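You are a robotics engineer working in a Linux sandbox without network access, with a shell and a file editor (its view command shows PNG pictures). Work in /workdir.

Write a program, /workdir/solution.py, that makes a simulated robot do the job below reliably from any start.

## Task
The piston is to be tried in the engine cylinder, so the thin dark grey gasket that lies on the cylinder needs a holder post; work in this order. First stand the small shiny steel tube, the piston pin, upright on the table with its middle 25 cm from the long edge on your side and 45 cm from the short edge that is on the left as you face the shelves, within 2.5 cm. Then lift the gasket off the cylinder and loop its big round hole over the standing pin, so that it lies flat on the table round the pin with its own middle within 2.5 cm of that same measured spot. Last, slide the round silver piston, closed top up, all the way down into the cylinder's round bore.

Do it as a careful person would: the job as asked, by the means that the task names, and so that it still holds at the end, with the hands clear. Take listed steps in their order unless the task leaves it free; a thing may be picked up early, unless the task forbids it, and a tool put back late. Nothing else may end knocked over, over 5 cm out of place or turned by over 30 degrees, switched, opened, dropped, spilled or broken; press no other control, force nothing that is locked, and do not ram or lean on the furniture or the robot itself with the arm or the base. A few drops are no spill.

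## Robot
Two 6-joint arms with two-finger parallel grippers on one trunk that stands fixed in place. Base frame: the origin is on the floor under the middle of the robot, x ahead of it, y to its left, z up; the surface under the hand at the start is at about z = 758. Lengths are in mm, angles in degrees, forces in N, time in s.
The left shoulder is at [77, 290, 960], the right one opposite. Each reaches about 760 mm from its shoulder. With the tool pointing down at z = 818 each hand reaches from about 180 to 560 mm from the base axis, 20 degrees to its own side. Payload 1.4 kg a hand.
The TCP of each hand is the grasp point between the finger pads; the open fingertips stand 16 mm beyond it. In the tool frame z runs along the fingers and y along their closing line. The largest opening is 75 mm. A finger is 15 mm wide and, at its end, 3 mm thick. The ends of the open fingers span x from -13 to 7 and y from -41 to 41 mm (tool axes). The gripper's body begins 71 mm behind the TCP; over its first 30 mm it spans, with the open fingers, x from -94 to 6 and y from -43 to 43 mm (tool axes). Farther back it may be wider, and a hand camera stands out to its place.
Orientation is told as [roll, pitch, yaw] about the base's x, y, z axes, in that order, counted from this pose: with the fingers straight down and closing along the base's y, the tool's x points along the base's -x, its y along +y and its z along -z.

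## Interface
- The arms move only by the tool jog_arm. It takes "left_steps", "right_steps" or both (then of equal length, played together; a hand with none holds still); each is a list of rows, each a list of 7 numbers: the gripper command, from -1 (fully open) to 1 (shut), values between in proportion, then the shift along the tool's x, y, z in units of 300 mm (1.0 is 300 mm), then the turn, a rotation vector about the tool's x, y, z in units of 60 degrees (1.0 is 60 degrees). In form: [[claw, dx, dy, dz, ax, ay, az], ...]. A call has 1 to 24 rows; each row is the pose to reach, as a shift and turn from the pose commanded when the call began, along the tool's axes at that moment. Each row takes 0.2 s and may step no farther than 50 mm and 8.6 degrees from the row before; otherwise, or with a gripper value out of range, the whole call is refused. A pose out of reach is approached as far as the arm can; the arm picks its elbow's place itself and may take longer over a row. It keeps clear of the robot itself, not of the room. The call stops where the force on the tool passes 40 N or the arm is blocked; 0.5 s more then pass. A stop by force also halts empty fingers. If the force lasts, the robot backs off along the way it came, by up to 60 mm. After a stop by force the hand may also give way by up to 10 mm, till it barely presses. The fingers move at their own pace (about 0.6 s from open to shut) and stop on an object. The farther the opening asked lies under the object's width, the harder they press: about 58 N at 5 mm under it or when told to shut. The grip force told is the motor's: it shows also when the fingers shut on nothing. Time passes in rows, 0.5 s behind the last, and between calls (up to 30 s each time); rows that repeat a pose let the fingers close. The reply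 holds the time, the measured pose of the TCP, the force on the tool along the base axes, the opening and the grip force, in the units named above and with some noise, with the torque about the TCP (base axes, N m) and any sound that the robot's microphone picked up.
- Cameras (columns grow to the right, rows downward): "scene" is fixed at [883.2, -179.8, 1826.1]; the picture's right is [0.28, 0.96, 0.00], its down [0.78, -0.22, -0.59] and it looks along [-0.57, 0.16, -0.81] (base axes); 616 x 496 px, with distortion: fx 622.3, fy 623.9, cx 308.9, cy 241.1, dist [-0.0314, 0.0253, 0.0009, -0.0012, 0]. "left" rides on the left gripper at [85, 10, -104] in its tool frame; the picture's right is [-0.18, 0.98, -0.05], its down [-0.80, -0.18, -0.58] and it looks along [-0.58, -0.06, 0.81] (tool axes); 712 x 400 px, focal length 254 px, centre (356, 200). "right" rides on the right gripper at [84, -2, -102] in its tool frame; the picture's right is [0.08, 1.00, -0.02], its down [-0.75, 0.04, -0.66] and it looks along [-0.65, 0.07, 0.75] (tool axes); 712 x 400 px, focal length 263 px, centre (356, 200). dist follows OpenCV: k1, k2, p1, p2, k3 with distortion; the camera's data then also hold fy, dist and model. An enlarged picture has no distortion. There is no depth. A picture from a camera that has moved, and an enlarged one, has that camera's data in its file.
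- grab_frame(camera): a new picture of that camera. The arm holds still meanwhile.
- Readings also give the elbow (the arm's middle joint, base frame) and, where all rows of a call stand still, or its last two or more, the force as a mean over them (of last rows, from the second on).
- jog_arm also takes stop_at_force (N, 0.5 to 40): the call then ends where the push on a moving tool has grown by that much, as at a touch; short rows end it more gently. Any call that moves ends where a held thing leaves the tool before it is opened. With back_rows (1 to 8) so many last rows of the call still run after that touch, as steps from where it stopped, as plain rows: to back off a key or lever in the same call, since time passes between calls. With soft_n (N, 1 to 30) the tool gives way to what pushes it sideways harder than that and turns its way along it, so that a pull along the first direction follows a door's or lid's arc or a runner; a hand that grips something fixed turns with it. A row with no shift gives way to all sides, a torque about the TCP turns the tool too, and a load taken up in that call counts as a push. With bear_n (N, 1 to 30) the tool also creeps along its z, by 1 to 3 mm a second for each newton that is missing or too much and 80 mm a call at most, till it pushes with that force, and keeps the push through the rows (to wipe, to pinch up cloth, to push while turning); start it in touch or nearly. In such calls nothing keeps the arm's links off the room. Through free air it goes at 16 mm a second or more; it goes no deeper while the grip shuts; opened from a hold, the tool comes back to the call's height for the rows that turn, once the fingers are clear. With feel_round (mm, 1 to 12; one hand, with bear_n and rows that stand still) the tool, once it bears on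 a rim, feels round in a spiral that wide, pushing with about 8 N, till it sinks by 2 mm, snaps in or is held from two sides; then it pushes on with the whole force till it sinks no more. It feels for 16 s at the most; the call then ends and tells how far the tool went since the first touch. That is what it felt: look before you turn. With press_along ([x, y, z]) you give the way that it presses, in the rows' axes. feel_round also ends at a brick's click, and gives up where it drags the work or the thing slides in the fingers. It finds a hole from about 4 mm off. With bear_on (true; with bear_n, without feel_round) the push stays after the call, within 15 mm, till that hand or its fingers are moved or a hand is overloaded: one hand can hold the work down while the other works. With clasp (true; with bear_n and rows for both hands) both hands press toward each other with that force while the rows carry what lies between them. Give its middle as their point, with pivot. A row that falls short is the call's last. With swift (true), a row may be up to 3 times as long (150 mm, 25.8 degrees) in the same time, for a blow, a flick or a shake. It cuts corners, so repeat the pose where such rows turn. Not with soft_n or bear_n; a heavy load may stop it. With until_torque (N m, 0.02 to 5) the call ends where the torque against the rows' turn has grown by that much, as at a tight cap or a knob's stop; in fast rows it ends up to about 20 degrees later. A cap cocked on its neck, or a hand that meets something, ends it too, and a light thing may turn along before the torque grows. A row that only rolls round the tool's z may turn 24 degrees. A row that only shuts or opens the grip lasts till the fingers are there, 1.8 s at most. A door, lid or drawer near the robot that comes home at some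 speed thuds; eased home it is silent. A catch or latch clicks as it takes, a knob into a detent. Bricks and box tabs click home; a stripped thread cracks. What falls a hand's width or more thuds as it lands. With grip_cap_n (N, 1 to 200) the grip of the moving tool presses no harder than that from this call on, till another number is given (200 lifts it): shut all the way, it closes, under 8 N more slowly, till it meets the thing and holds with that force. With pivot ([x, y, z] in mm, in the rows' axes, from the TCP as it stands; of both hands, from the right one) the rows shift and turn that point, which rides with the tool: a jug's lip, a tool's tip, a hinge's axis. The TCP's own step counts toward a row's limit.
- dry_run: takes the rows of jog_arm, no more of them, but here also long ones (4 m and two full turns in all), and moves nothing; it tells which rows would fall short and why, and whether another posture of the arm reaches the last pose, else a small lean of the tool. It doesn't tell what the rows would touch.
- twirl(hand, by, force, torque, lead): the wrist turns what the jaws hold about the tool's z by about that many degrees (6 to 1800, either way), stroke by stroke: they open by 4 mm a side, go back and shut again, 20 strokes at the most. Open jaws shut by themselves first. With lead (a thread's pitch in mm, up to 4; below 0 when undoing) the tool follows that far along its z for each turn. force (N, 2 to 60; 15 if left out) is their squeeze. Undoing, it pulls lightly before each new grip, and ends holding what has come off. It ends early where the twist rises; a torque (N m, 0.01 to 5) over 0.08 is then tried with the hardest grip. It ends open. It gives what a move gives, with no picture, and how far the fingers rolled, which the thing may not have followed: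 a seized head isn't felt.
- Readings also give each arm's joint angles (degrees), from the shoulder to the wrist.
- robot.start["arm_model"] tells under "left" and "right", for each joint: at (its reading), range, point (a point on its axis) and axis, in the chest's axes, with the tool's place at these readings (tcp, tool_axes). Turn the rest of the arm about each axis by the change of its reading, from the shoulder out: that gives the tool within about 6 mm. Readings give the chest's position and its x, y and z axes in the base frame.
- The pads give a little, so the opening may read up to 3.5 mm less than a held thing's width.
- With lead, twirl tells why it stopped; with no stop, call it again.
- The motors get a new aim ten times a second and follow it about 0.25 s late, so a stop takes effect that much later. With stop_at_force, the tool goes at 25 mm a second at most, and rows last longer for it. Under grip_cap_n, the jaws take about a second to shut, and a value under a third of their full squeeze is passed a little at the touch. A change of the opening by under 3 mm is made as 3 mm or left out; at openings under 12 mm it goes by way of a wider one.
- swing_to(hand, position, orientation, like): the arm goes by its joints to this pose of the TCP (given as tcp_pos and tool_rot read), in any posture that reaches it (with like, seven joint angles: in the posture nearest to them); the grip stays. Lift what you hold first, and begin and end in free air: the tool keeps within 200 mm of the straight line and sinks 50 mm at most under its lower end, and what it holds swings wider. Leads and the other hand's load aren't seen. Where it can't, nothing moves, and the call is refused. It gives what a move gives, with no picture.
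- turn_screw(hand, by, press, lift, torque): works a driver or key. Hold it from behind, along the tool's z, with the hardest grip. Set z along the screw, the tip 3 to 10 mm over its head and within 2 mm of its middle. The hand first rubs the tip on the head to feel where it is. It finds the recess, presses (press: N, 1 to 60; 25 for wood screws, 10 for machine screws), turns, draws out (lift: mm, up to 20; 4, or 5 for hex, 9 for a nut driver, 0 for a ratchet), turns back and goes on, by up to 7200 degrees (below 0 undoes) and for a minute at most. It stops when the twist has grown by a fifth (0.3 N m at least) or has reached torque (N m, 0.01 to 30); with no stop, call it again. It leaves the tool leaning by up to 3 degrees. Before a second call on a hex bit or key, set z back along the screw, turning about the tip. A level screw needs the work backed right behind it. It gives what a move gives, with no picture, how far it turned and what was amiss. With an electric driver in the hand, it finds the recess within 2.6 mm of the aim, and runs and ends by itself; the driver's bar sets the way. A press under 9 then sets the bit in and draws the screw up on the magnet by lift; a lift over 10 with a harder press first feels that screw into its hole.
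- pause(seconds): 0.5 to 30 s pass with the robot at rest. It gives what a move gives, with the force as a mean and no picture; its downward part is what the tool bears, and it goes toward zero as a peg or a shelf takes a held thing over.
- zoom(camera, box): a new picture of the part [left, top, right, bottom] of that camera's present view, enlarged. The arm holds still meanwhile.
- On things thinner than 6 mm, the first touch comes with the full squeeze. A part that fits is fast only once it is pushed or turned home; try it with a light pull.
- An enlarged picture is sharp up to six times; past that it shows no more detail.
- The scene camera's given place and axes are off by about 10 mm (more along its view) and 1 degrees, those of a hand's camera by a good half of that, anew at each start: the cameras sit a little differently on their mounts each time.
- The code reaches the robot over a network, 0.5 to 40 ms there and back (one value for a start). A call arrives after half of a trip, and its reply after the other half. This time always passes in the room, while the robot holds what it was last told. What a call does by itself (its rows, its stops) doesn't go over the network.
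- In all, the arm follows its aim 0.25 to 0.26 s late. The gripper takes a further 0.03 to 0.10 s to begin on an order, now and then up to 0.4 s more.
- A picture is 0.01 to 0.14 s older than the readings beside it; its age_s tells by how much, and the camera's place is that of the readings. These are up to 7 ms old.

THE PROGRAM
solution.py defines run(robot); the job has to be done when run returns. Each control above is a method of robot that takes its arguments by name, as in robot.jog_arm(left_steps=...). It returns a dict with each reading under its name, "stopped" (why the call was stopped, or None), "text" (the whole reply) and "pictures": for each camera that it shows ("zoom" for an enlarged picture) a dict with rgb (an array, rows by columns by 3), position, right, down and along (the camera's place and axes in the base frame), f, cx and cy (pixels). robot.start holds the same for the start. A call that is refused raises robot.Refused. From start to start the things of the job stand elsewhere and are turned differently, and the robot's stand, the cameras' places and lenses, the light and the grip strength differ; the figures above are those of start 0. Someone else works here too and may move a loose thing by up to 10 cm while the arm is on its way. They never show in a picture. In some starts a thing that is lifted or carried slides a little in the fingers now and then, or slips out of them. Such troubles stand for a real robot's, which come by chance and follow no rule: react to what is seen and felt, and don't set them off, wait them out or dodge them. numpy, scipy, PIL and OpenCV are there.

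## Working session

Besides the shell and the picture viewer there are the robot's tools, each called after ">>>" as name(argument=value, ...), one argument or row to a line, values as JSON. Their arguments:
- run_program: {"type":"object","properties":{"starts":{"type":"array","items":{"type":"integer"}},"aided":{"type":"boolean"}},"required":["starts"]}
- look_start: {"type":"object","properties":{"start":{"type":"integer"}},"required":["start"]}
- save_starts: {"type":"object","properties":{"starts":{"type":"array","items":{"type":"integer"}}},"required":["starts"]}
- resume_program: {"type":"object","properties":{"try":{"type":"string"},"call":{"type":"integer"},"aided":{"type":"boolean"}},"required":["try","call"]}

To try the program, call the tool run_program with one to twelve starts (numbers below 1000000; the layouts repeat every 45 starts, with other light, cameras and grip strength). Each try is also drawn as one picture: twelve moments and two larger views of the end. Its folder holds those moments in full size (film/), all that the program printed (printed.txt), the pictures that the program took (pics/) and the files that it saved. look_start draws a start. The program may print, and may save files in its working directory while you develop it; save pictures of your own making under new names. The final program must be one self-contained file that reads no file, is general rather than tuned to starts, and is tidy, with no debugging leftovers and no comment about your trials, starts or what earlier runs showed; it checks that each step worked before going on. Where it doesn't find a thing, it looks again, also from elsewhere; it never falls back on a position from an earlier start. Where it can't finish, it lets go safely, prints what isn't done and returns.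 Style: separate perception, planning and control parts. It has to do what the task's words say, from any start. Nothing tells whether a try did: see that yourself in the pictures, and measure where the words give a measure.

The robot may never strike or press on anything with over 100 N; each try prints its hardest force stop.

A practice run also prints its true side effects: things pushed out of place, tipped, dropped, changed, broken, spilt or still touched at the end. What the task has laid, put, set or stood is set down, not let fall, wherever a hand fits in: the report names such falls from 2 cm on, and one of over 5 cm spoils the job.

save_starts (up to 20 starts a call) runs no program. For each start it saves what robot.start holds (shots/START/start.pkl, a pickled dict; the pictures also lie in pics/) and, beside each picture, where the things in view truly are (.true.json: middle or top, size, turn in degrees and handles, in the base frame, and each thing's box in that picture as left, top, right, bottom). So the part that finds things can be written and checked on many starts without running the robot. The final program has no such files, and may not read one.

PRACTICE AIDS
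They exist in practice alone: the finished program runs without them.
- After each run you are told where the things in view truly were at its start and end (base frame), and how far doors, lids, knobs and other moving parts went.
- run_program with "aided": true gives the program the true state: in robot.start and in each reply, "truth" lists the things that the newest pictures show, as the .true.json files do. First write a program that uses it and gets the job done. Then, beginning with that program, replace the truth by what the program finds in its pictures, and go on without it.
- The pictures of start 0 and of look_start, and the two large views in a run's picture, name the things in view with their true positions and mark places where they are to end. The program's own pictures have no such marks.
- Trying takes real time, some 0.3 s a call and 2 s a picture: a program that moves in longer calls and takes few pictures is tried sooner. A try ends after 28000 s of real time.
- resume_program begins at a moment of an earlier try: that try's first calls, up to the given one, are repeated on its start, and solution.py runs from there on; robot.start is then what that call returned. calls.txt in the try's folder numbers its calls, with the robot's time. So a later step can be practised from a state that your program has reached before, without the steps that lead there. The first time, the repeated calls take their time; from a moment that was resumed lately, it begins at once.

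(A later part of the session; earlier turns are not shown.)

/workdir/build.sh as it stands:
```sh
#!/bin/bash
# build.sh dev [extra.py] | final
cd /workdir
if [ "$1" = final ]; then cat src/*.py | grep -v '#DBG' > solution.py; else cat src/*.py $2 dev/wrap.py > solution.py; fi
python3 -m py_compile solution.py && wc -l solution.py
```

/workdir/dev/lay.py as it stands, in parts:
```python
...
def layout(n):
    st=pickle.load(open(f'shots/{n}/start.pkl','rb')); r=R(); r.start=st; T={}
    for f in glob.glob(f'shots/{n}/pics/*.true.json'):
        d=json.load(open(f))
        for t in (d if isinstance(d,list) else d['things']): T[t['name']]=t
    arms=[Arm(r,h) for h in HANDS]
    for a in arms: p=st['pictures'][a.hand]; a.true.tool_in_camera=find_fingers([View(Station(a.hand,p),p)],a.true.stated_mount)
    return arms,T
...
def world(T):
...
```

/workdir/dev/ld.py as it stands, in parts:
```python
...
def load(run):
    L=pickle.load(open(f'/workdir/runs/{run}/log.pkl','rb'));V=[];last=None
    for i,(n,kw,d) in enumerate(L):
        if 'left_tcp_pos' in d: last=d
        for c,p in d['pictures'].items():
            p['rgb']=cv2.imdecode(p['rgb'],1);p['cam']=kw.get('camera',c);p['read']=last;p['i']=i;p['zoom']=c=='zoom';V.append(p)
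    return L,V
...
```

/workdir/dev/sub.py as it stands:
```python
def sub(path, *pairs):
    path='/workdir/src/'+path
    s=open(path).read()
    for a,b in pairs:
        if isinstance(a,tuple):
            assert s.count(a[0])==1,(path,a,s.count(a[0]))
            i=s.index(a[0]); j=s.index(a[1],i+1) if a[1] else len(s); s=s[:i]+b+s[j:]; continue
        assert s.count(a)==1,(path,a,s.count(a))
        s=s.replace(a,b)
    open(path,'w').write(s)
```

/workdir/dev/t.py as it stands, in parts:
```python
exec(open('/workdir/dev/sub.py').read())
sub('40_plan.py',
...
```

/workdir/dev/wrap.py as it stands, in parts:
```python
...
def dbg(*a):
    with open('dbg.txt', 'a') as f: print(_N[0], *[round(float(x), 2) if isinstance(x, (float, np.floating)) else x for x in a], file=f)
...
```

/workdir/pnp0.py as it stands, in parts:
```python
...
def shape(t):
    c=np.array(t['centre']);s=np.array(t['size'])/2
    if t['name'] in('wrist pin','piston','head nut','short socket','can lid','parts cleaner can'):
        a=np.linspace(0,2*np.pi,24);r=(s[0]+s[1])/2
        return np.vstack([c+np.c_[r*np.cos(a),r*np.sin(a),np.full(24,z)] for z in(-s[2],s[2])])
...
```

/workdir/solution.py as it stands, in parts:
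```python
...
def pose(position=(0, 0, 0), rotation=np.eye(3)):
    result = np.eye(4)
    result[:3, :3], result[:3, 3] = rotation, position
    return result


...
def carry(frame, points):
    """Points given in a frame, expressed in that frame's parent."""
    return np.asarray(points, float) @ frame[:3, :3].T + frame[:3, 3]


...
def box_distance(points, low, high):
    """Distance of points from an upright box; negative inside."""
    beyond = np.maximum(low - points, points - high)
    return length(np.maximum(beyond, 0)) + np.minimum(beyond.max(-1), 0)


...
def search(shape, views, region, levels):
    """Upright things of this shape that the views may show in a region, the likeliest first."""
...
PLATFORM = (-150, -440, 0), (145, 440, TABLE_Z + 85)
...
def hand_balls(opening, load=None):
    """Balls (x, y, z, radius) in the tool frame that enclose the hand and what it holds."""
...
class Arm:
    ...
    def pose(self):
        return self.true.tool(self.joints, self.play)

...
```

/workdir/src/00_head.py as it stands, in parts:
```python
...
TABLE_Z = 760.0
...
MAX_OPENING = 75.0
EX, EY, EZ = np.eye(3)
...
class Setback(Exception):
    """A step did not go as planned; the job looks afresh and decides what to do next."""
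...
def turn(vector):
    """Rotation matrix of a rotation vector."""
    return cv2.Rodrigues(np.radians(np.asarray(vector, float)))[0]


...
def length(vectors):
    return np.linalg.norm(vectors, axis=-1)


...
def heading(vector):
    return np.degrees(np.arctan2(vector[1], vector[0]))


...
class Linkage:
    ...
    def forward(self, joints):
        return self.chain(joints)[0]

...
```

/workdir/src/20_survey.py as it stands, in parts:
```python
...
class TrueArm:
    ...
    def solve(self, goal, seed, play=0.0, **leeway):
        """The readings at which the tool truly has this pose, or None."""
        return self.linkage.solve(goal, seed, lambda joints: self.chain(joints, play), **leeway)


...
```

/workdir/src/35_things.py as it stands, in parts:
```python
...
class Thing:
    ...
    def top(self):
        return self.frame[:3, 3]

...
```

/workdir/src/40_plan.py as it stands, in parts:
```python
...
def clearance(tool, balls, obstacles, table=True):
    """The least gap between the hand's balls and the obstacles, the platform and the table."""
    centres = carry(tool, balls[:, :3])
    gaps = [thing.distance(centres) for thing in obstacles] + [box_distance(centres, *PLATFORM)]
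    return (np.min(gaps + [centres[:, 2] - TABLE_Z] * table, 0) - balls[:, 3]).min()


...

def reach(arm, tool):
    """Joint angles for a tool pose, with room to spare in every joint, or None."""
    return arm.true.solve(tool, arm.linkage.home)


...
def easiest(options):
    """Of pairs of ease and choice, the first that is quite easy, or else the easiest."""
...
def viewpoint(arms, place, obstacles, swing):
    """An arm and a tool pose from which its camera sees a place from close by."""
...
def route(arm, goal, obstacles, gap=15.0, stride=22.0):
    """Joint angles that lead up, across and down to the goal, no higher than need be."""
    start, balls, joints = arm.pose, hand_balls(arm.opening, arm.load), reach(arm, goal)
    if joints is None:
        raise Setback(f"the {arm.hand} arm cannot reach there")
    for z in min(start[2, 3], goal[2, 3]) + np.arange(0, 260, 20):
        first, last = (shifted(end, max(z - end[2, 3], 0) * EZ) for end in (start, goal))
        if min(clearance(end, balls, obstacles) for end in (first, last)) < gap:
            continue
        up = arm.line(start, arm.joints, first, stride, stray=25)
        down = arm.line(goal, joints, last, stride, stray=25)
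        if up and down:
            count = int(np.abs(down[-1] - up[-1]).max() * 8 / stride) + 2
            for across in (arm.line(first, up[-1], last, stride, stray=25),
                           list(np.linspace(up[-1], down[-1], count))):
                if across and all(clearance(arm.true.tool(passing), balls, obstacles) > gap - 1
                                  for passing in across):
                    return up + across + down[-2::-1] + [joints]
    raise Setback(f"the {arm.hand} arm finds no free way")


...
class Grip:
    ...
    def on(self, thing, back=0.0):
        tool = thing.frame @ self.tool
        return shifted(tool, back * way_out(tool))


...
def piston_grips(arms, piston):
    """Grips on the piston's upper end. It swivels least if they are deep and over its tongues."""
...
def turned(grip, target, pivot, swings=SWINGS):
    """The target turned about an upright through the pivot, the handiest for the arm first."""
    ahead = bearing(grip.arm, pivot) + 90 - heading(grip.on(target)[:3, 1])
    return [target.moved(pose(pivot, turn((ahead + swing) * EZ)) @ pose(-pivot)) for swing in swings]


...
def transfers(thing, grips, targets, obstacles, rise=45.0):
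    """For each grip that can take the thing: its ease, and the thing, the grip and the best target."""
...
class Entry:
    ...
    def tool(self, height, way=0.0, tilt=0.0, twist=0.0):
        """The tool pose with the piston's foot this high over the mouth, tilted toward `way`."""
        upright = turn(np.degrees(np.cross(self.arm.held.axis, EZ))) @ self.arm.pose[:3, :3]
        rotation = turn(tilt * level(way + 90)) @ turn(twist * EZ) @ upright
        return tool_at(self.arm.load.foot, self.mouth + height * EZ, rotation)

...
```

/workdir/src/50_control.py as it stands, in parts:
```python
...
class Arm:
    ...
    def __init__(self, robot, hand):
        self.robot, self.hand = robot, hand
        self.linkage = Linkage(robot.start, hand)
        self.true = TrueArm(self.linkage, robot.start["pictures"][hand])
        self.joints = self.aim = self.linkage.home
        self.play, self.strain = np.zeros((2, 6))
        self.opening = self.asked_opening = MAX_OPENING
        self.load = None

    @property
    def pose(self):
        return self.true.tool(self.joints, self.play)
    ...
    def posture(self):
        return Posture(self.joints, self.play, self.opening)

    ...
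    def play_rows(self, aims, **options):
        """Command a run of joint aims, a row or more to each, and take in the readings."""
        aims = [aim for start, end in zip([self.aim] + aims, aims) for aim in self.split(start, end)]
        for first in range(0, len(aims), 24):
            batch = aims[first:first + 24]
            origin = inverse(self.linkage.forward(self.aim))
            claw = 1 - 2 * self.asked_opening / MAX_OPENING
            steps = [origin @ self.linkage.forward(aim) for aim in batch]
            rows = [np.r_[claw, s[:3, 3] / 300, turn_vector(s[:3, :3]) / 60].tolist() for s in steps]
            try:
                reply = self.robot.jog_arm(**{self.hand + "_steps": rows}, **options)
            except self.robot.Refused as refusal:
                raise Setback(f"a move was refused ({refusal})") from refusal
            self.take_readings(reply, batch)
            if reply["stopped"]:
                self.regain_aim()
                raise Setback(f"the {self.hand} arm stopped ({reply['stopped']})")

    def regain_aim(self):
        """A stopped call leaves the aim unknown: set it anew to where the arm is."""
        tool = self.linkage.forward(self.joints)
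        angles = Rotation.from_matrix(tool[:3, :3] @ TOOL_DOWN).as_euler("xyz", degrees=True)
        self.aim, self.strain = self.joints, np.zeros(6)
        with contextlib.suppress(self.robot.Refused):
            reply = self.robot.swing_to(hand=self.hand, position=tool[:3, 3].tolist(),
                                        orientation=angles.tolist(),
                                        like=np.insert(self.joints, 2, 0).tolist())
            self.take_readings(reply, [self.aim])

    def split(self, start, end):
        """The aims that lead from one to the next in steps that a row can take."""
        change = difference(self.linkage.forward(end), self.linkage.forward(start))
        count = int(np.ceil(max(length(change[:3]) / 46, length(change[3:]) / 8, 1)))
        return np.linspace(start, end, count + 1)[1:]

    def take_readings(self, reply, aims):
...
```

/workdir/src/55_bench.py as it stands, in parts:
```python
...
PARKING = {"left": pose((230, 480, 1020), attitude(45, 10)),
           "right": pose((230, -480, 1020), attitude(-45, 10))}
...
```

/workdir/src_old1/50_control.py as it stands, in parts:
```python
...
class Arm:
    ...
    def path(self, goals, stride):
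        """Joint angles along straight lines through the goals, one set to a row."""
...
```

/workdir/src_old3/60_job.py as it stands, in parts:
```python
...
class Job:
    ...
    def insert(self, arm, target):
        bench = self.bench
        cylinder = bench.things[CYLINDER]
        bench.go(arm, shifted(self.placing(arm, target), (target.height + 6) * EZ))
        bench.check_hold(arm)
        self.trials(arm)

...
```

```bash
cd /workdir; ./build.sh dev; cat > dev/pfit.py <<'E'
import sys,pickle,re,collections; sys.path.insert(0,'/workdir')
from solution import *
P=pickle.load(open('runs/050_start66/probe.pkl','rb')); C=collections.Counter(); D=[]
for h,y,z,R,xs,claw,t in P:
    m=re.search(r"\(row (\d+): (.*?); short by ([\d.]+) mm",t); C[m[2][:40] if m else t[:30]]+=1
    if m and 'body' in m[2] and int(m[1])>2: D.append((h,pose((xs[int(m[1])-2]+float(m[3]),y,z),R),75 if claw<0 else 22,float(m[3])))
if __name__=='__main__':
    print(C); print(collections.Counter(d[3] for d in D))
    rows=[]
    for h,T,o,_ in D:
        b=hand_balls(o); g=box_distance(carry(T,b[:,:3]),*PLATFORM)-b[:,3]; rows.append((tuple(b[g.argmin()].round()),o,g.min(),T[1,3],T[2,3]))
    for k in sorted({r[:2] for r in rows}):
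        g=np.array([r[2] for r in rows if r[:2]==k]); print(np.array(k[0]),k[1],len(g),np.percentile(g,[0,25,50,75,100]).round())
E
python3 dev/pfit.py
```

```text
2464 solution.py
Counter({"the arm would meet the robot's body": 561, 'every row is in reach': 87, 'joint 4 at its end (1 is at the shoulder': 40, "the arm can't take that pose from this p": 8, 'the arm is stretched': 2, 'the arm would meet the other arm': 1, 'joint 6 at its end (1 is at the shoulder': 1})
Counter({7.0: 72, 3.0: 71, 10.0: 70, 11.0: 70, 9.0: 68, 8.0: 68, 6.0: 67, 5.0: 57, 4.0: 17, 12.0: 1})
[-94. -64. -91.   0.] 75 1 [14. 14. 14. 14. 14.]
[-94. -64. -72.   0.] 75 1 [18. 18. 18. 18. 18.]
[-94. -64. -53.   0.] 75 9 [17. 18. 18. 18. 26.]
[ -94.  -45. -110.    0.] 22 2 [20. 22. 24. 25. 27.]
[-94. -45. -91.   0.] 22 3 [25. 25. 26. 28. 29.]
[-94. -45. -72.   0.] 22 1 [34. 34. 34. 34. 34.]
[-94. -45. -53.   0.] 22 14 [22. 33. 35. 36. 47.]
[ -94.   45. -110.    0.] 22 4 [19. 24. 26. 29. 35.]
[-94.  45. -91.   0.] 22 2 [30. 31. 32. 33. 34.]
[-94.  45. -72.   0.] 22 2 [27. 27. 28. 28. 29.]
[-94.  45. -53.   0.] 22 16 [23. 29. 33. 36. 43.]
[-94.  64. -91.   0.] 75 4 [10. 12. 15. 17. 17.]
[-94.  64. -72.   0.] 75 3 [16. 17. 17. 17. 17.]
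[-94.  64. -53.   0.] 75 9 [17. 18. 20. 21. 25.]
[-60. -64. -53.   0.] 75 2 [24. 24. 25. 26. 27.]
[-60. -48. -38.   0.] 75 1 [27. 27. 27. 27. 27.]
[-60. -45. -53.   0.] 22 7 [37. 38. 39. 40. 41.]
[-60. -21. -38.   0.] 22 1 [33. 33. 33. 33. 33.]
[-60.  21. -38.   0.] 22 1 [38. 38. 38. 38. 38.]
[-60.  45. -53.   0.] 22 3 [38. 39. 40. 40. 40.]
[-60.  48. -38.   0.] 75 2 [24. 24. 24. 24. 25.]
[-60.  64. -53.   0.] 75 2 [19. 21. 22. 23. 25.]
[-45. -46. -25.   0.] 75 3 [24. 25. 27. 27. 27.]
[-45. -19. -25.   0.] 22 3 [30. 35. 40. 43. 45.]
[-45.  19. -25.   0.] 22 2 [44. 45. 45. 45. 45.]
[-45.  46. -25.   0.] 75 8 [22. 24. 25. 26. 27.]
[-30. -44. -11.   0.] 75 3 [23. 24. 24. 25. 25.]
[-30. -17. -11.   0.] 22 2 [41. 42. 43. 43. 44.]
[-30.  44. -11.   0.] 75 1 [26. 26. 26. 26. 26.]
[-27. -64. -72.   0.] 75 1 [19. 19. 19. 19. 19.]
[-27. -64. -53.   0.] 75 3 [19. 19. 19. 21. 24.]
[-27. -45. -53.   0.] 22 1 [40. 40. 40. 40. 40.]
[-27.  45. -53.   0.] 22 5 [37. 38. 39. 40. 46.]
[-27.  64. -53.   0.] 75 3 [20. 21. 22. 25. 28.]
[-22. -43.  -2.   0.] 75 1 [21. 21. 21. 21. 21.]
[-22. -16.  -2.   0.] 22 1 [47. 47. 47. 47. 47.]
[-22.  43.  -2.   0.] 75 3 [22. 23. 23. 23. 24.]
[-18. -50. -25.   0.] 75 1 [27. 27. 27. 27. 27.]
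[-18. -24. -25.   0.] 22 1 [49. 49. 49. 49. 49.]
[-13. -42.   7.   0.] 75 1 [22. 22. 22. 22. 22.]
[-13. -15.   7.   0.] 22 1 [43. 43. 43. 43. 43.]
[-13.  15.   7.   0.] 22 1 [44. 44. 44. 44. 44.]
[ -5. -58. -38.   0.] 75 1 [23. 23. 23. 23. 23.]
[ -5. -41.  16.   0.] 75 3 [19. 20. 21. 37. 52.]
[ -5. -38.  16.   0.] 75 1 [39. 39. 39. 39. 39.]
[ -5. -14.  16.   0.] 22 1 [39. 39. 39. 39. 39.]
[-5. 14. 16.  0.] 22 2 [46. 46. 46. 46. 46.]
[-5. 38. 16.  0.] 75 1 [62. 62. 62. 62. 62.]
[-5. 41. 16.  0.] 75 2 [20. 20. 20. 20. 20.]
[  3. -14.  16.   0.] 22 1 [47. 47. 47. 47. 47.]
[   7.  -64. -110.    0.] 75 3 [ 4.  6.  8. 10. 13.]
[  7. -64. -91.   0.] 75 2 [15. 15. 15. 15. 15.]
[  7. -64. -72.   0.] 75 4 [17. 17. 17. 17. 17.]
[  7. -64. -65.   0.] 75 1 [17. 17. 17. 17. 17.]
[  7. -64. -61.   0.] 75 3 [17. 17. 18. 18. 18.]
[  7. -64. -56.   0.] 75 3 [18. 18. 19. 19. 19.]
[  7. -64. -53.   0.] 75 2 [20. 21. 21. 22. 22.]
[  7. -64. -52.   0.] 75 19 [16. 17. 19. 19. 21.]
[  7. -58. -47.   0.] 75 1 [22. 22. 22. 22. 22.]
[  7. -58. -38.   0.] 75 10 [19. 20. 20. 21. 22.]
[  7. -52. -25.   0.] 75 5 [19. 20. 21. 21. 21.]
[  7. -45. -91.   0.] 22 1 [35. 35. 35. 35. 35.]
[  7. -45. -72.   0.] 22 7 [23. 27. 35. 36. 36.]
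[  7. -45. -53.   0.] 22 18 [28. 35. 38. 38. 41.]
[  7. -44.  -2.   0.] 75 4 [21. 21. 21. 21. 22.]
[  7. -41.  16.   0.] 75 20 [ 9. 16. 18. 23. 56.]
[  7. -38.  16.   0.] 75 1 [71. 71. 71. 71. 71.]
[  7. -32. -47.   0.] 22 1 [25. 25. 25. 25. 25.]
[  7. -32. -38.   0.] 22 3 [27. 30. 33. 39. 45.]
[  7. -26. -29.   0.] 22 3 [22. 23. 24. 25. 26.]
[  7. -26. -25.   0.] 22 2 [20. 25. 30. 34. 39.]
[  7. -20. -11.   0.] 22 3 [26. 33. 41. 63. 85.]
[  7. -18.  -2.   0.] 22 2 [44. 52. 60. 68. 76.]
[  7. -16.   7.   0.] 22 4 [28. 30. 38. 51. 67.]
[  7. -14.  16.   0.] 22 17 [ 12.  23.  27.  31. 122.]
[ 7. 13. 16.  0.] 22 1 [31. 31. 31. 31. 31.]
[ 7. 14. 16.  0.] 22 12 [14. 30. 35. 44. 81.]
[ 7. 16.  7.  0.] 22 1 [24. 24. 24. 24. 24.]
[  7.  20. -11.   0.] 22 1 [36. 36. 36. 36. 36.]
[  7.  26. -25.   0.] 22 4 [22. 31. 36. 40. 45.]
[  7.  32. -38.   0.] 22 8 [24. 28. 35. 40. 59.]
[ 7. 41. 16.  0.] 75 17 [10. 19. 20. 23. 96.]
[ 7. 43.  7.  0.] 75 1 [20. 20. 20. 20. 20.]
[ 7. 44. -2.  0.] 75 2 [21. 21. 21. 21. 22.]
[   7.   45. -110.    0.] 22 1 [28. 28. 28. 28. 28.]
[  7.  45. -72.   0.] 22 6 [27. 33. 36. 36. 37.]
[  7.  45. -53.   0.] 22 33 [24. 30. 34. 38. 41.]
[  7.  46. -11.   0.] 75 3 [20. 21. 21. 22. 23.]
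[  7.  52. -29.   0.] 75 2 [21. 21. 21. 21. 22.]
[  7.  52. -25.   0.] 75 6 [19. 20. 20. 21. 21.]
[  7.  58. -38.   0.] 75 6 [20. 20. 21. 21. 22.]
[   7.   64. -110.    0.] 75 1 [10. 10. 10. 10. 10.]
[  7.  64. -91.   0.] 75 2 [14. 14. 15. 15. 16.]
[  7.  64. -72.   0.] 75 10 [15. 17. 17. 18. 18.]
[  7.  64. -65.   0.] 75 1 [18. 18. 18. 18. 18.]
[  7.  64. -61.   0.] 75 3 [17. 18. 18. 20. 21.]
[  7.  64. -56.   0.] 75 2 [18. 18. 19. 19. 20.]
[  7.  64. -53.   0.] 75 2 [19. 19. 20. 20. 21.]
[  7.  64. -52.   0.] 75 13 [16. 16. 17. 20. 21.]
[  90.   -8. -124.   15.] 22 40 [ 2.  9. 15. 19. 34.]
[  90.   -8. -124.   15.] 75 31 [ 3. 10. 14. 17. 88.]
[  90.    8. -124.   15.] 22 40 [ 2.  9. 13. 18. 34.]
[  90.    8. -124.   15.] 75 26 [ 2. 11. 14. 19. 70.]
```

```bash
cd /workdir; cat > /tmp/f.py <<'E'
import sys; sys.path.insert(0,'dev')
from pfit import *
b=hand_balls(75); X=np.array([carry(T,b[:,:3]) for h,T,o,_ in D]); cam=b[:,3]>0
for zt in (835,843,850,857,865):
    g=box_distance(X.reshape(-1,3),(-150,-440,0),(145,440,zt)).reshape(X.shape[:2])-b[:,3]; m=g.min(1); c=cam[g.argmin(1)]
    print(zt,'hand',np.percentile(m[~c],[0,5,25,50,75,90,95,100]).round(),'cam',np.percentile(m[c],[0,5,25,50,75,90,95,100]).round())
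g=box_distance(X.reshape(-1,3),(-150,-440,0),(145,440,850)).reshape(X.shape[:2])-b[:,3]; m=g.min(1)
for i in np.argsort(-m)[:22]: T=D[i][1]; print(D[i][0],m[i].round(),T[:3,3].round(),T[:3,2].round(1),b[g[i].argmin()].round(), X[i][X[i][:,0].argmin()].round())
E
python3 /tmp/f.py
```

```text
835 hand [  8.  15.  19.  23.  26.  31.  39. 118.] cam [ 2.  4. 10. 15. 21. 25. 32. 98.]
843 hand [  5.  14.  18.  20.  23.  26.  32. 112.] cam [ 2.  3.  9. 14. 18. 21. 25. 90.]
850 hand [  1.  13.  17.  18.  20.  23.  28. 107.] cam [ 1.  3.  8. 12. 15. 19. 20. 83.]
857 hand [  1.  11.  16.  17.  19.  21.  26. 103.] cam [ 1.  3.  6. 10. 14. 18. 20. 76.]
865 hand [-0.  8. 14. 16. 17. 19. 23. 98.] cam [-6. -1.  5.  9. 14. 18. 20. 73.]
left 107.0 [242. 242. 942.] [ 0.5 -0.3 -0.8] [  7. -41.  16.   0.] [113. 311. 987.]
right 91.0 [ 182. -269.  958.] [ 0.5  0.4 -0.7] [ 7. 41. 16.  0.] [  62. -361.  984.]
right 83.0 [ 275. -241.  913.] [ 0.6  0.1 -0.8] [  90.   -8. -124.   15.] [ 126. -240.  949.]
left 82.0 [239. 259. 843.] [ 0.1  0.  -1. ] [  7. -52. -25.   0.] [133. 256. 953.]
right 82.0 [ 188. -116.  946.] [ 0.6  0.4 -0.7] [ 7. 41. 16.  0.] [  67. -207.  968.]
right 75.0 [ 176. -297.  940.] [ 0.   0.1 -1. ] [ 7. 38. 16.  0.] [ 114. -290. 1052.]
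left 66.0 [165. 246. 932.] [ 0.3 -0.5 -0.8] [  7. -38.  16.   0.] [  73.  278. 1016.]
left 65.0 [180. 218. 932.] [ 0.8  0.2 -0.6] [  90.    8. -124.   15.] [ 32. 177. 930.]
left 62.0 [228. 264. 882.] [ 0.4 -0.3 -0.9] [  7. -44.  -2.   0.] [105. 332. 945.]
left 61.0 [189. 264. 929.] [ 0.  -0.3 -0.9] [  7. -41.  16.   0.] [ 119.  303. 1029.]
left 58.0 [216. 176. 880.] [ 0.4 -0.1 -0.9] [  7. -44.  -2.   0.] [ 87. 208. 957.]
right 57.0 [ 164. -237.  922.] [ 0.  -0.1 -1. ] [-5. 38. 16.  0.] [  71. -160. 1024.]
left 55.0 [204. 271. 912.] [ 0.5  0.3 -0.8] [ 7. 41. 16.  0.] [ 83. 187. 955.]
right 54.0 [ 190. -238.  921.] [ 0.2  0.2 -1. ] [ 7. 41. 16.  0.] [  97. -316. 1015.]
right 53.0 [ 253. -218.  870.] [ 0.6  0.1 -0.8] [  90.    8. -124.   15.] [ 108. -235.  918.]
right 51.0 [ 176. -232.  919.] [ 0.3 -0.2 -0.9] [  7. -41.  16.   0.] [  65. -167. 1004.]
right 49.0 [ 224. -224.  822.] [ 0.1  0.1 -1. ] [  7.  58. -38.   0.] [ 121. -264.  928.]
right 47.0 [ 168. -270.  915.] [-0.2  0.2 -1. ] [ -5. -41.  16.   0.] [ 123. -319.  965.]
right 44.0 [ 183. -276.  905.] [-0.2  0.1 -1. ] [  7. -41.  16.   0.] [ 113. -288. 1041.]
left 43.0 [168. 217. 898.] [ 0.7  0.1 -0.7] [ 7. 41. 16.  0.] [ 16. 215. 918.]
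right 43.0 [ 199. -242.  809.] [-0. -0. -1.] [  7. -58. -38.   0.] [ 109. -243.  933.]
left 41.0 [222. 158. 895.] [ 0.6 -0.4 -0.6] [  90.   -8. -124.   15.] [ 95. 244. 906.]
```

```bash
cd /workdir; cat > /tmp/f.py <<'E'
import sys,pickle,glob,re; sys.path.insert(0,'/workdir')
import numpy as np
for d in sorted(glob.glob('runs/03[5-9]_*')+glob.glob('runs/04[07]_*')):
    t=open(d+'/dbg.txt').read(); m=re.search(r'^(\d+) ENTRY dip',t,re.M)
    if not m: continue
    S=pickle.load(open(d+'/states.pkl','rb')); s=pickle.loads(S[int(m[1])])
    for a in s['arms']:
        if a['load']: print(d[5:].replace('start',''),round(abs(a['load'][1][1,0]),2),t.count('ENTRY dip'),t.count('ENTRY wob'),end=' | ')
E
python3 /tmp/f.py; grep -n "PLATFORM\|box_distance" src/*.py; grep -n "ENTRY\|BORE\|PLAN\|SETB" runs/047_start60/dbg.txt runs/047_start91/dbg.txt | cut -d: -f3 | cut -c1-100
```

```text
036_0 0.87 1 1 | 036_1 0.92 1 1 | 036_11 0.94 1 1 | 036_12 0.96 1 1 | 036_13 0.96 1 1 | 036_14 0.9 1 1 | 036_15 0.98 1 2 | 036_16 0.98 1 2 | 036_18 0.97 1 2 | 036_19 0.36 1 1 | 036_29 0.62 1 1 | 037_20 0.99 1 1 | 037_21 0.98 2 1 | 037_22 0.93 1 1 | 037_23 0.9 1 1 | 037_24 0.07 1 1 | 037_25 0.97 1 1 | 037_26 0.55 1 1 | 037_27 0.91 2 3 | 037_28 0.87 1 1 | 037_4 0.12 1 1 | 037_47 0.97 1 2 | 039_49 0.46 1 1 | 039_50 0.2 1 1 | 039_65 0.98 1 1 | 039_67 0.94 1 2 | 039_68 0.83 1 1 | 039_69 0.49 1 3 | 039_72 0.93 1 2 | 039_74 0.98 1 3 | 040_46 0.93 1 1 | 040_48 1.0 1 1 | 040_51 0.96 1 1 | 040_52 0.96 1 4 | 040_53 0.59 1 1 | 040_54 0.86 1 1 | 040_55 0.04 1 0 | 040_56 0.94 1 1 | 040_57 0.95 1 1 | 040_58 0.99 1 1 | 040_59 0.96 2 1 | 047_60 0.97 1 1 | 047_61 0.99 1 2 | 047_62 0.29 1 1 | 047_63 0.96 1 2 | 047_64 0.98 1 1 | 047_70 0.95 1 3 | 047_73 0.89 1 2 | 047_90 0.87 1 1 | 047_91 0.86 1 1 | 047_92 0.97 1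 2 | src/00_head.py:105:def box_distance(points, low, high):
src/35_things.py:168:        gap = box_distance(np.stack([beyond, local[..., 2]], -1), (-np.inf, -height), (0, 0))
src/35_things.py:170:            gap = np.minimum(gap, box_distance(local, (-75, -11, -height), (-50, 11, -15)))
src/35_things.py:417:        outside = box_distance(local, -half, half)
src/35_things.py:459:    near = box_distance(centres, np.r_[region[0], TABLE_Z - 10], np.r_[region[1], TABLE_Z + 140]) < 0
src/40_plan.py:5:PLATFORM = (-150, -440, 0), (145, 440, TABLE_Z + 85)
src/40_plan.py:54:    gaps = [thing.distance(centres) for thing in obstacles] + [box_distance(centres, *PLATFORM)]
49 PLAN pin left room 1.0 lean 20.0 swing 0.0 0.0
85 PLAN gasket right room 1.0 lean -0.0 swing 0.0 -5.26
98 PLAN gasket right room 1.0 lean 20.0 swing -27.83 39.11
150 PLAN piston right room 1.0 lean -0.0 swing 40.0 0.0
168 ENTRY dip [-5.77  0.91 -2.81] 7.05 123.69
169 ENTRY lean [ 3.31  0.57 -1.68] 4.87 123.69
171 ENTRY roll [ 3.23  1.08 -2.58] -1.24 123.69
172 ENTRY wobble [  3.1    0.92 -14.92] -0.44 123.69
198 BORE [-0.71 -0.29 55.03] 1.83 0.9
198 PLAN piston right room 1.0 lean 10.0 swing 0.0 0.0
237 BORE [-0.08 -0.17  0.66] 0.16 0.92
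52 PLAN pin left room 1.0 lean 10.0 swing 0.0 0.0
85 PLAN gasket right room 1.0 lean -0.0 swing -0.0 -4.99
98 PLAN gasket left room 1.0 lean 10.0 swing 47.76 -1.57
148 PLAN piston right room 1.0 lean -0.0 swing 0.0 0.0
151 SETBACK the piston is not where it was
188 PLAN piston right room 1.0 lean -0.0 swing 20.0 0.0
205 ENTRY dip [-4.77  1.18 -2.5 ] 7.08 149.82
206 ENTRY lean [ 3.2  -0.5  -2.52] 4.65 149.82
208 ENTRY roll [ 4.5  -0.07 -3.64] -1.55 149.82
209 ENTRY wobble [  2.19   0.69 -14.45] -0.34 149.82
233 BORE [-0.97 -0.94 58.51] 1.29 0.97
233 PLAN piston right room 1.0 lean 10.0 swing 0.0 0.0
273 BORE [-0.34 -0.8   1.78] 0.71 0.9
```

```bash
cd /workdir; grep -c BODY src/40_plan.py; python3 - <<'E'
exec(open('dev/sub.py').read())
sub('40_plan.py',('''PLATFORM = (-150, -440, 0), (145, 440, TABLE_Z + 85)
''','''PLATFORM = (-150, -440, 0), (145, 440, 850)
BODY = [PLATFORM, ((-40, -40, 850), (40, 40, 1800)),
        ((0, 250, 850), (110, 350, 1100)), ((0, -350, 850), (110, -250, 1100))]
BODY_GAP = 30.0
'''),
('''def reach(arm, tool):
    """Joint angles for a tool pose, with room to spare in every joint, or None."""
    return arm.true.solve(tool, arm.linkage.home)
''','''def permitted(arm, joints, balls=hand_balls(MAX_OPENING)):
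    """Whether the robot, which keeps the fully open hand away from its body, takes this posture."""
    centres = carry(arm.linkage.forward(joints), balls[:, :3])
    return (all((box_distance(centres, *box) - balls[:, 3]).min() > BODY_GAP for box in BODY)
            and all(np.abs(joints - barred).max() > 8 for barred in arm.barred))


def reach(arm, tool):
    """Permitted joint angles for a tool pose, with room to spare in every joint, or None."""
    joints = arm.true.solve(tool, arm.linkage.home)
    return joints if joints is not None and permitted(arm, joints) else None
'''),
('''                if across and all(clearance(arm.true.tool(passing), balls, obstacles) > gap - 1
                                  for passing in across):
''','''                if across and all(clearance(arm.true.tool(passing), balls, obstacles) > gap - 1
                                  and permitted(arm, passing) for passing in across):
'''))
sub('50_control.py',('''        self.load = None

''','''        self.load = None
        self.barred = []

'''),
('''                raise Setback(f"the {self.hand} arm stopped ({reply['stopped']})")
''','''                raise Setback(f"the {self.hand} arm stopped ({reply['stopped']})")
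            if "out of reach" in reply["text"]:
                self.barred.append(self.joints)
                self.regain_aim()
                raise Setback(f"the {self.hand} arm fell short of its aim")
'''),
('''"""A stopped call leaves the aim unknown''','''"""A call that ends early leaves the aim unknown'''),
('''        count = int(np.ceil(max(length(change[:3]) / 46, length(change[3:]) / 8, 1)))
        return np.linspace(start, end, count + 1)[1:]
''','''        if length(change[:3]) < 46 and length(change[3:]) < 8:
            return [end]
        return self.split(start, (start + end) / 2) + self.split((start + end) / 2, end)
'''))
E
./build.sh dev; ls dev; cat > /tmp/f.py <<'E'
import sys; sys.path.insert(0,'dev')
from pfit import *
b=hand_balls(75)
m=np.array([min((box_distance(carry(T,b[:,:3]),*bx)-b[:,3]).min() for bx in BODY) for h,T,o,_ in D]); print(np.percentile(m,[0,5,25,50,75,90,95,98,100]).round())
for i in np.argsort(-m)[:8]: T=D[i][1]; print(D[i][0],m[i].round(),T[:3,3].round(),T[:3,2].round(1))
E
python3 /tmp/f.py
```

```text
0
2481 solution.py
_probe.py
_res.py
ba.py
base.py
cal_034_start1.pkl
cal_034_start17.pkl
cal_034_start3.pkl
cal_034_start5.pkl
cal_036_start12.pkl
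cal_036_start19.pkl
cal_037_start20.pkl
cal_037_start22.pkl
cal_037_start23.pkl
cal_037_start25.pkl
cal_037_start26.pkl
cal_037_start50.pkl
calfit.py
drop.py
e1.py
e2.py
e3.py
e4.py
e5.py
e6.py
e7.py
e8.py
e9.py
ent.py
ev.sh
exp0.txt
exp1.txt
exp2.txt
fall.py
fr.py
free.py
gauge.py
gh.py
hold.py
lay.py
ld.py
lg.sh
mem.py
ov.py
peg.py
pfit.py
ph.py
plan.py
pred.py
res.py
resume.py
rp.py
short.py
sub.py
t.py
t2.py
var.py
wrap.py
[-37.  -2.  12.  17.  19.  21.  23.  24.  27.]
left 27.0 [233.  42. 814.] [-0.1 -0.2 -1. ]
left 26.0 [230.  82. 793.] [-0.3 -0.2 -0.9]
left 26.0 [222. 233. 822.] [-0.1 -0.  -1. ]
left 26.0 [223. 224. 826.] [-0.  0. -1.]
left 25.0 [220.  51. 794.] [-0.4 -0.6 -0.7]
right 25.0 [ 226. -109.  801.] [-0.2  0.5 -0.9]
right 25.0 [219. -44. 787.] [-0.4  0.3 -0.9]
left 25.0 [221. 164. 816.] [-0.2 -0.6 -0.8]
```

```bash
cd /workdir; cat dev/plan.py; ls shots | tr '\n' ' '; nproc; python3 - <<'E'
import re,glob
for d in sorted(glob.glob('runs/03[4-9]_*')+glob.glob('runs/04[07]_*')):
    t=open(d+'/dbg.txt').read()
    if 'not where' in t:
        print(d[5:], re.findall(r'SETBACK the (\w+) is not where',t), [m for m in re.findall(r"'piston': \(\[(.*?)\]",t)][:3])
E
```

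```text
__name__='x'
exec(open('/workdir/dev/lay.py').read())
def dbg(*a):
    if a[0]=='PLAN': print('  ',*[round(float(x), 2) if isinstance(x, (float, np.floating)) else x for x in a[1:]],end=' |')
for n in map(int,sys.argv[1:]):
    arms,T=layout(n)
    try: cyl,gas,pin,pis,spot=world(T)
    except KeyError: print(n,'no truth'); continue
    t0=time.time(); print(n,end='')
    try:
        others=[cyl,gas,pis]
        _,g,pin2=best_transfer('pin',transfers(pin,pin_grips(arms,pin),on_table_at([spot],others),others))
        others=[cyl,pin2,pis]; targets=on_table_at([spot],others,-11)
        def options(walls,way):
            slid=gas.moved(pose(way)); return transfers(slid,gasket_grips(arms,slid,walls),targets,others,70)
        def merit(walls,way):
            room,choice=easiest(options(walls,way)); return room and 300+50*room-angle_between(choice[1].tool[:3,2],-EZ)-length(way)
        wall=max((180,135,-135),key=lambda w:merit([w],overhang(gas,cyl,w))); way=overhang(gas,cyl,wall); print(wall,round(length(way)),end='')
        best_transfer('slide',transfers(gas,sliding_touches(arms,gas,way,cyl.at(GASKET_MIDDLE)),lambda *_:[gas.moved(pose(way))],others,25))
        _,g,gas2=best_transfer('gasket',options([wall],way))
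        target=replace(pis,frame=pose(cyl.top+(pis.height-8)*EZ))
        _,g,_=best_transfer('piston',transfers(pis,piston_grips(arms,pis),lambda grip,_:turned(grip,target,cyl.top),[cyl,gas2,pin2],26))
        print(' depth',round(-carry(g.tool,PAD_END)[2]),end='')
    except Setback as e: print(e,end='')
    print(' %.0fs'%(time.time()-t0))
0 1 10 11 12 13 14 15 16 17 18 19 2 20 21 22 23 24 25 26 27 28 29 3 4 5 6 7 8 9 2
034_start5 ['piston'] ['433.0, -142.0, 781.0', '436.0, -131.0, 781.0', '481.0, -210.0, 781.0']
034_start8 ['piston'] ['435.0, -16.0, 782.0', '379.0, -9.0, 782.0', '380.0, -10.0, 800.0']
036_start13 ['piston'] ['272.0, 44.0, 777.0', '255.0, -16.0, 777.0', '253.0, -15.0, 795.0']
036_start14 ['piston'] ['364.0, -5.0, 787.0', '314.0, 40.0, 787.0', '314.0, 38.0, 802.0']
037_start21 ['piston'] ['230.0, -26.0, 776.0', '291.0, -2.0, 776.0', '290.0, -3.0, 792.0']
037_start24 ['piston'] ['308.0, -152.0, 776.0', '314.0, -216.0, 776.0', '313.0, -214.0, 796.0']
037_start26 ['piston'] ['311.0, -20.0, 788.0', '253.0, -5.0, 788.0', '253.0, -5.0, 806.0']
039_start49 ['piston'] ['408.0, -41.0, 775.0', '470.0, 13.0, 775.0', '469.0, 14.0, 793.0']
040_start45 ['pin'] ['257.0, -20.0, 776.0']
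040_start53 ['piston'] ['435.0, -16.0, 782.0', '468.0, -61.0, 782.0', '467.0, -62.0, 798.0']
047_start61 ['piston'] ['258.0, -123.0, 782.0', '212.0, -178.0, 782.0', '212.0, -178.0, 803.0']
047_start70 ['piston'] ['297.0, -134.0, 778.0', '298.0, -135.0, 798.0', '298.0, -141.0, 778.0']
047_start71 ['piston', 'piston'] ['311.0, -20.0, 788.0', '302.0, -74.0, 788.0', '302.0, -75.0, 805.0']
047_start91 ['piston'] ['221.0, -44.0, 787.0', '240.0, -142.0, 787.0', '239.0, -142.0, 807.0']
```

```bash
cd /workdir; sed -i 's/on_table_at/upright_at/g' dev/plan.py; cat dev/lay.py | head -30; (timeout 500 python3 dev/plan.py $(seq 0 14) > /tmp/p1.txt 2>&1 &  timeout 500 python3 dev/plan.py $(seq 15 29) > /tmp/p2.txt 2>&1; wait); cat /tmp/p1.txt /tmp/p2.txt | sed -E 's/ +/ /g; s/room 1.0 //g; s/\.0 / /g; s/lean //g; s/swing //g; s/left/L/g; s/right/R/g; s/([0-9]{2})\.[0-9]+/\1/g'
```

```text
exec(open('/workdir/dev/rp.py').read())
class R: pass
def layout(n):
    st=pickle.load(open(f'shots/{n}/start.pkl','rb')); r=R(); r.start=st; T={}
    for f in glob.glob(f'shots/{n}/pics/*.true.json'):
        d=json.load(open(f))
        for t in (d if isinstance(d,list) else d['things']): T[t['name']]=t
    arms=[Arm(r,h) for h in HANDS]
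    for a in arms: p=st['pictures'][a.hand]; a.true.tool_in_camera=find_fingers([View(Station(a.hand,p),p)],a.true.stated_mount)
    return arms,T
if __name__=='__main__':
    arms,T=layout(0)
    for k in ('wrist pin','piston','steel head gasket','engine cylinder','cylinder bore','folding table top'): print(T[k])
def world(T):
    c=T['engine cylinder']; T.setdefault('cylinder bore',{'top':np.array(c['centre'])-3.5*level(c['yaw'])}); T.setdefault('steel head gasket',{'size':[135],'yaw':c['yaw']})
    T.setdefault('folding table top',{'top':[660,-280,760],'yaw':-90})
    g,c,p,s,b,tt=(T[k] for k in ('steel head gasket','engine cylinder','wrist pin','piston','cylinder bore','folding table top'))
    sc=c['size'][2]/66.7; sg=g['size'][0]/135; sp=p['size'][2]/45.5
    cyl=Thing(CYLINDER,pose((*b['top'][:2],760+66.7*sc),turn(c['yaw']*EZ)),sc)
    gas=Thing(GASKET,pose(cyl.top+1.2*EZ,turn(g['yaw']*EZ)),sg)
    pin=Thing(PIN,pose((*p['centre'][:2],760+45.5*sp)),sp); pis=Thing(PISTON,pose((*s['centre'][:2],760+38*sc)),sc)
    spot=carry(pose((*tt['top'][:2],760),turn(tt['yaw']*EZ)),(-460,-210,0))
    return cyl,gas,pin,pis,spot
Traceback (most recent call last):
 File "/workdir/dev/plan.py", line 6, in <module>
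 arms,T=layout(n)
 ~~~~~~^^^
 File "<string>", line 9, in layout
 File "/workdir/src/20_survey.py", line 113, in find_fingers
 stated = view.station.pose @ inverse(stated_mount)
 ^^^^^^^^^^^^
AttributeError: 'list' object has no attribute 'station'
Traceback (most recent call last):
 File "/workdir/dev/plan.py", line 6, in <module>
 arms,T=layout(n)
 ~~~~~~^^^
 File "<string>", line 9, in layout
 File "/workdir/src/20_survey.py", line 113, in find_fingers
 stated = view.station.pose @ inverse(stated_mount)
 ^^^^^^^^^^^^
AttributeError: 'list' object has no attribute 'station'
```

```bash
cd /workdir; sed -i 's/find_fingers(\[View(Station(a.hand,p),p)\],/find_fingers(View(Station(a.hand,p),p),/' dev/lay.py; export OMP_NUM_THREADS=1 OPENBLAS_NUM_THREADS=1; (timeout 500 python3 dev/plan.py $(seq 0 14) > /tmp/p1.txt 2>&1 &  timeout 500 python3 dev/plan.py $(seq 15 29) > /tmp/p2.txt 2>&1; wait); cat /tmp/p1.txt /tmp/p2.txt | sed -E 's/ +/ /g; s/room 1.0 //g; s/\.0 / /g; s/lean //g; s/swing //g; s/left/L/g; s/right/R/g; s/([0-9]{2})\.[0-9]+/\1/g'
cat > dev/grid.py <<'E'
__name__='x'
exec(open('/workdir/dev/lay.py').read())
def dbg(*a): pass
for n in map(int,sys.argv[1:]):
    arms,T=layout(n); cyl,gas,pin,pis,spot=world(T); print(n,cyl.top.round())
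    for x in (180,195,210,230):
        s=f'{x}: '
        for y in (-300,-220,-140,-60,20,100):
            p=replace(pis,frame=pose((x,y,pis.top[2]),turn(40*EZ)))
            try:
                for sw in (35,-35): viewpoint(arms,p.top,[cyl,p],sw)
                target=replace(p,frame=pose(cyl.top+(pis.height-8)*EZ))
                r,(_,g,_)=easiest(transfers(p,piston_grips(arms,p),lambda grip,_:turned(grip,target,cyl.top),[cyl],26))
                a=g.arm; a.joints=reach(a,PARKING[a.hand]); route(a,g.on(p,40),[cyl,p]); a.joints=reach(a,g.on(p,20)); route(a,g.on(_,26),[cyl])
                s+=f"{g.arm.hand[0]}{r:.1f}/{np.degrees(np.arctan2(-g.tool[2,0],-g.tool[2,2])):.0f}/{heading(g.on(p)[:3,1])-90:.0f}  "
            except (Setback,TypeError) as e: s+=str(e)[:14]+'  '
        print(s,flush=True)
E
timeout 300 python3 dev/grid.py 26
```

```text
0 pin L 10 0 0 |180 38 slide R -0 0 -5.36 | gasket R -0 -34 84 | piston R -0 20 0 | depth 21 1s
1 pin L 10 0 0 |180 42 slide R -0 0 -4.93 | gasket L 10 46 -1.59 | piston R 53 60 -0 | depth 18 2s
2 pin L 20 0 0 |-135 43 slide R 20 0 -4.58 | gasket L -0 -97 1.3 | piston R 20 0 0 | depth 20 1s
3 pin L 25 0 0 |180 38 slide R 10 0 -4.22 | gasket R 35 -26 19 | piston R -0 20 60 | depth 21 3s
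4 pin L 60 0 0 |-135 48 slide R 25 0 -4.87 | gasket R 30 17 19 | piston R 25 40 -0 | depth 20 6s
5 pin L 45 0 0 |-135 43 slide R 38 0 -3.95 | gasket R 45 20 -0.7 | piston L 53 -20 0 | depth 18 6s
6 pin L 38 0 0 |180 38 slide R 20 0 -3.69 | gasket L 30 36 -1.55 | piston R 20 20 -0 | depth 20 4s
7 pin L 20 0 0 |180 37 slide R 20 0 -4.1 | gasket L -0 -101 1.54 | piston L 40 -20 0 | depth 19 1s
8 pin L 40 0 0 |-135 43 slide R 40 0 -3.76 | gasket R 45 21 -0.7 | piston R 45 40 -0 | depth 19 13s
9 pin L 10 0 0 |-135 46 slide R 10 0 -5.89 | gasket L 10 -94 1.13 | piston L 30 0 0 | depth 19 2s
10 pin L 25 0 0 |-135 41 slide R 20 0 -4.46 | gasket R 10 19 84 | piston R -0 20 105 | depth 21 2s
11 pin L 40 0 0 |-135 41 slide L 38 0 -0.84 | gasket L -0 -101 1.18 | piston R 38 0 0 | depth 19 2s
12 pin L 53 0 0 |180 44 slide R 20 0 -4.52 | gasket R 30 -23 -1.1 | piston R 20 40 -0 | depth 20 4s
13 pin L 30 0 0 |-135 44 slide R 25 0 -4.7 | gasket L -0 -100 1.19 | piston R 25 0 0 | depth 20 1s
14 pin L 35 0 0 |180 38 slide R 30 0 -3.39 | gasket L 35 33 -1.84 | piston R 30 20 0 | depth 20 4s
15 pin L 20 0 0 |180 41 slide R -0 0 -5.25 | gasket R 20 -29 18 | piston R 50 60 0 | depth 18 3s
16 pin L 25 0 0 |180 44 slide R -0 0 -5.11 | gasket L 10 47 -1.84 | piston R -0 20 0 | depth 21 2s
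17 pin L 30 0 0 |180 41 slide R 30 0 -3.99 | gasket R 38 -22 -1.06 | piston R 30 40 0 | depth 19 5s
18 pin L 30 0 0 |-135 45 slide R -0 0 -6.15 | gasket L -0 -83 1.3 | piston R -0 20 0 | depth 21 1s
19 pin L 20 0 0 |-135 40 slide R 25 0 -3.97 | gasket L 20 77 -1.04 | piston R 30 20 0 | depth 20 3s
20 pin L 25 0 0 |-135 43 slide R 20 0 -4.8 | gasket L 10 -90 1.18 | piston R 20 20 -0 | depth 20 2s
21 no truth
22 pin L 50 0 0 |180 39 slide R 20 0 -4.1 | gasket R 25 -25 39 | piston R 20 20 0 | depth 20 3s
23 pin L 53 0 0 |-135 41 slide R 30 0 -4.22 | gasket L -0 -95 1.18 | piston R 25 20 0 | depth 20 2s
24 pin L 30 0 0 |-135 44 slide R 38 0 -3.67 | gasket R 38 30 19 | piston R 35 40 0 | depth 19 8s
25 pin L 10 0 0 |-135 48 slide R 25 0 -5.06 | gasket L 10 -97 1.25 | piston L 25 0 0 | depth 20 1s
26 pin L 35 -20 0 |180 45 slide R 35 0 -3.88 | gasket L 30 33 -1.68 | piston R 35 20 0 | depth 19 5s
27 pin L -0 0 0 |180 39 slide R 25 0 -4.27 | gasket L -0 -102 1.98 | piston R 20 60 -0 | depth 20 1s
28 pin L -0 0 -0 |180 38 slide R -0 0 -4.24 | gasket L -0 51 -1.96 | piston R 10 40 0 | depth 20 1s
29 pin L room 0.76 62 0 0 |-135 42 slide R 30 0 -3.98 | gasket R 30 24 19 | piston R 30 40 0 | depth 20 12s
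26 [574. -21. 834.]
180: no hand gets n  no hand gets n  cannot unpack   cannot unpack   cannot unpack   cannot unpack   
195: no hand gets n  cannot unpack   l1.0/45/-158  l0.9/50/-154  r1.0/45/-208  r1.0/40/-204  
210: no hand gets n  l1.0/45/-134  l1.0/45/-131  r1.0/50/-242  r1.0/45/-235  r1.0/38/-231  
230: l1.0/50/-114  l1.0/38/-112  r1.0/35/-257  r1.0/35/-245  r1.0/35/-258  r1.0/35/-253  
```

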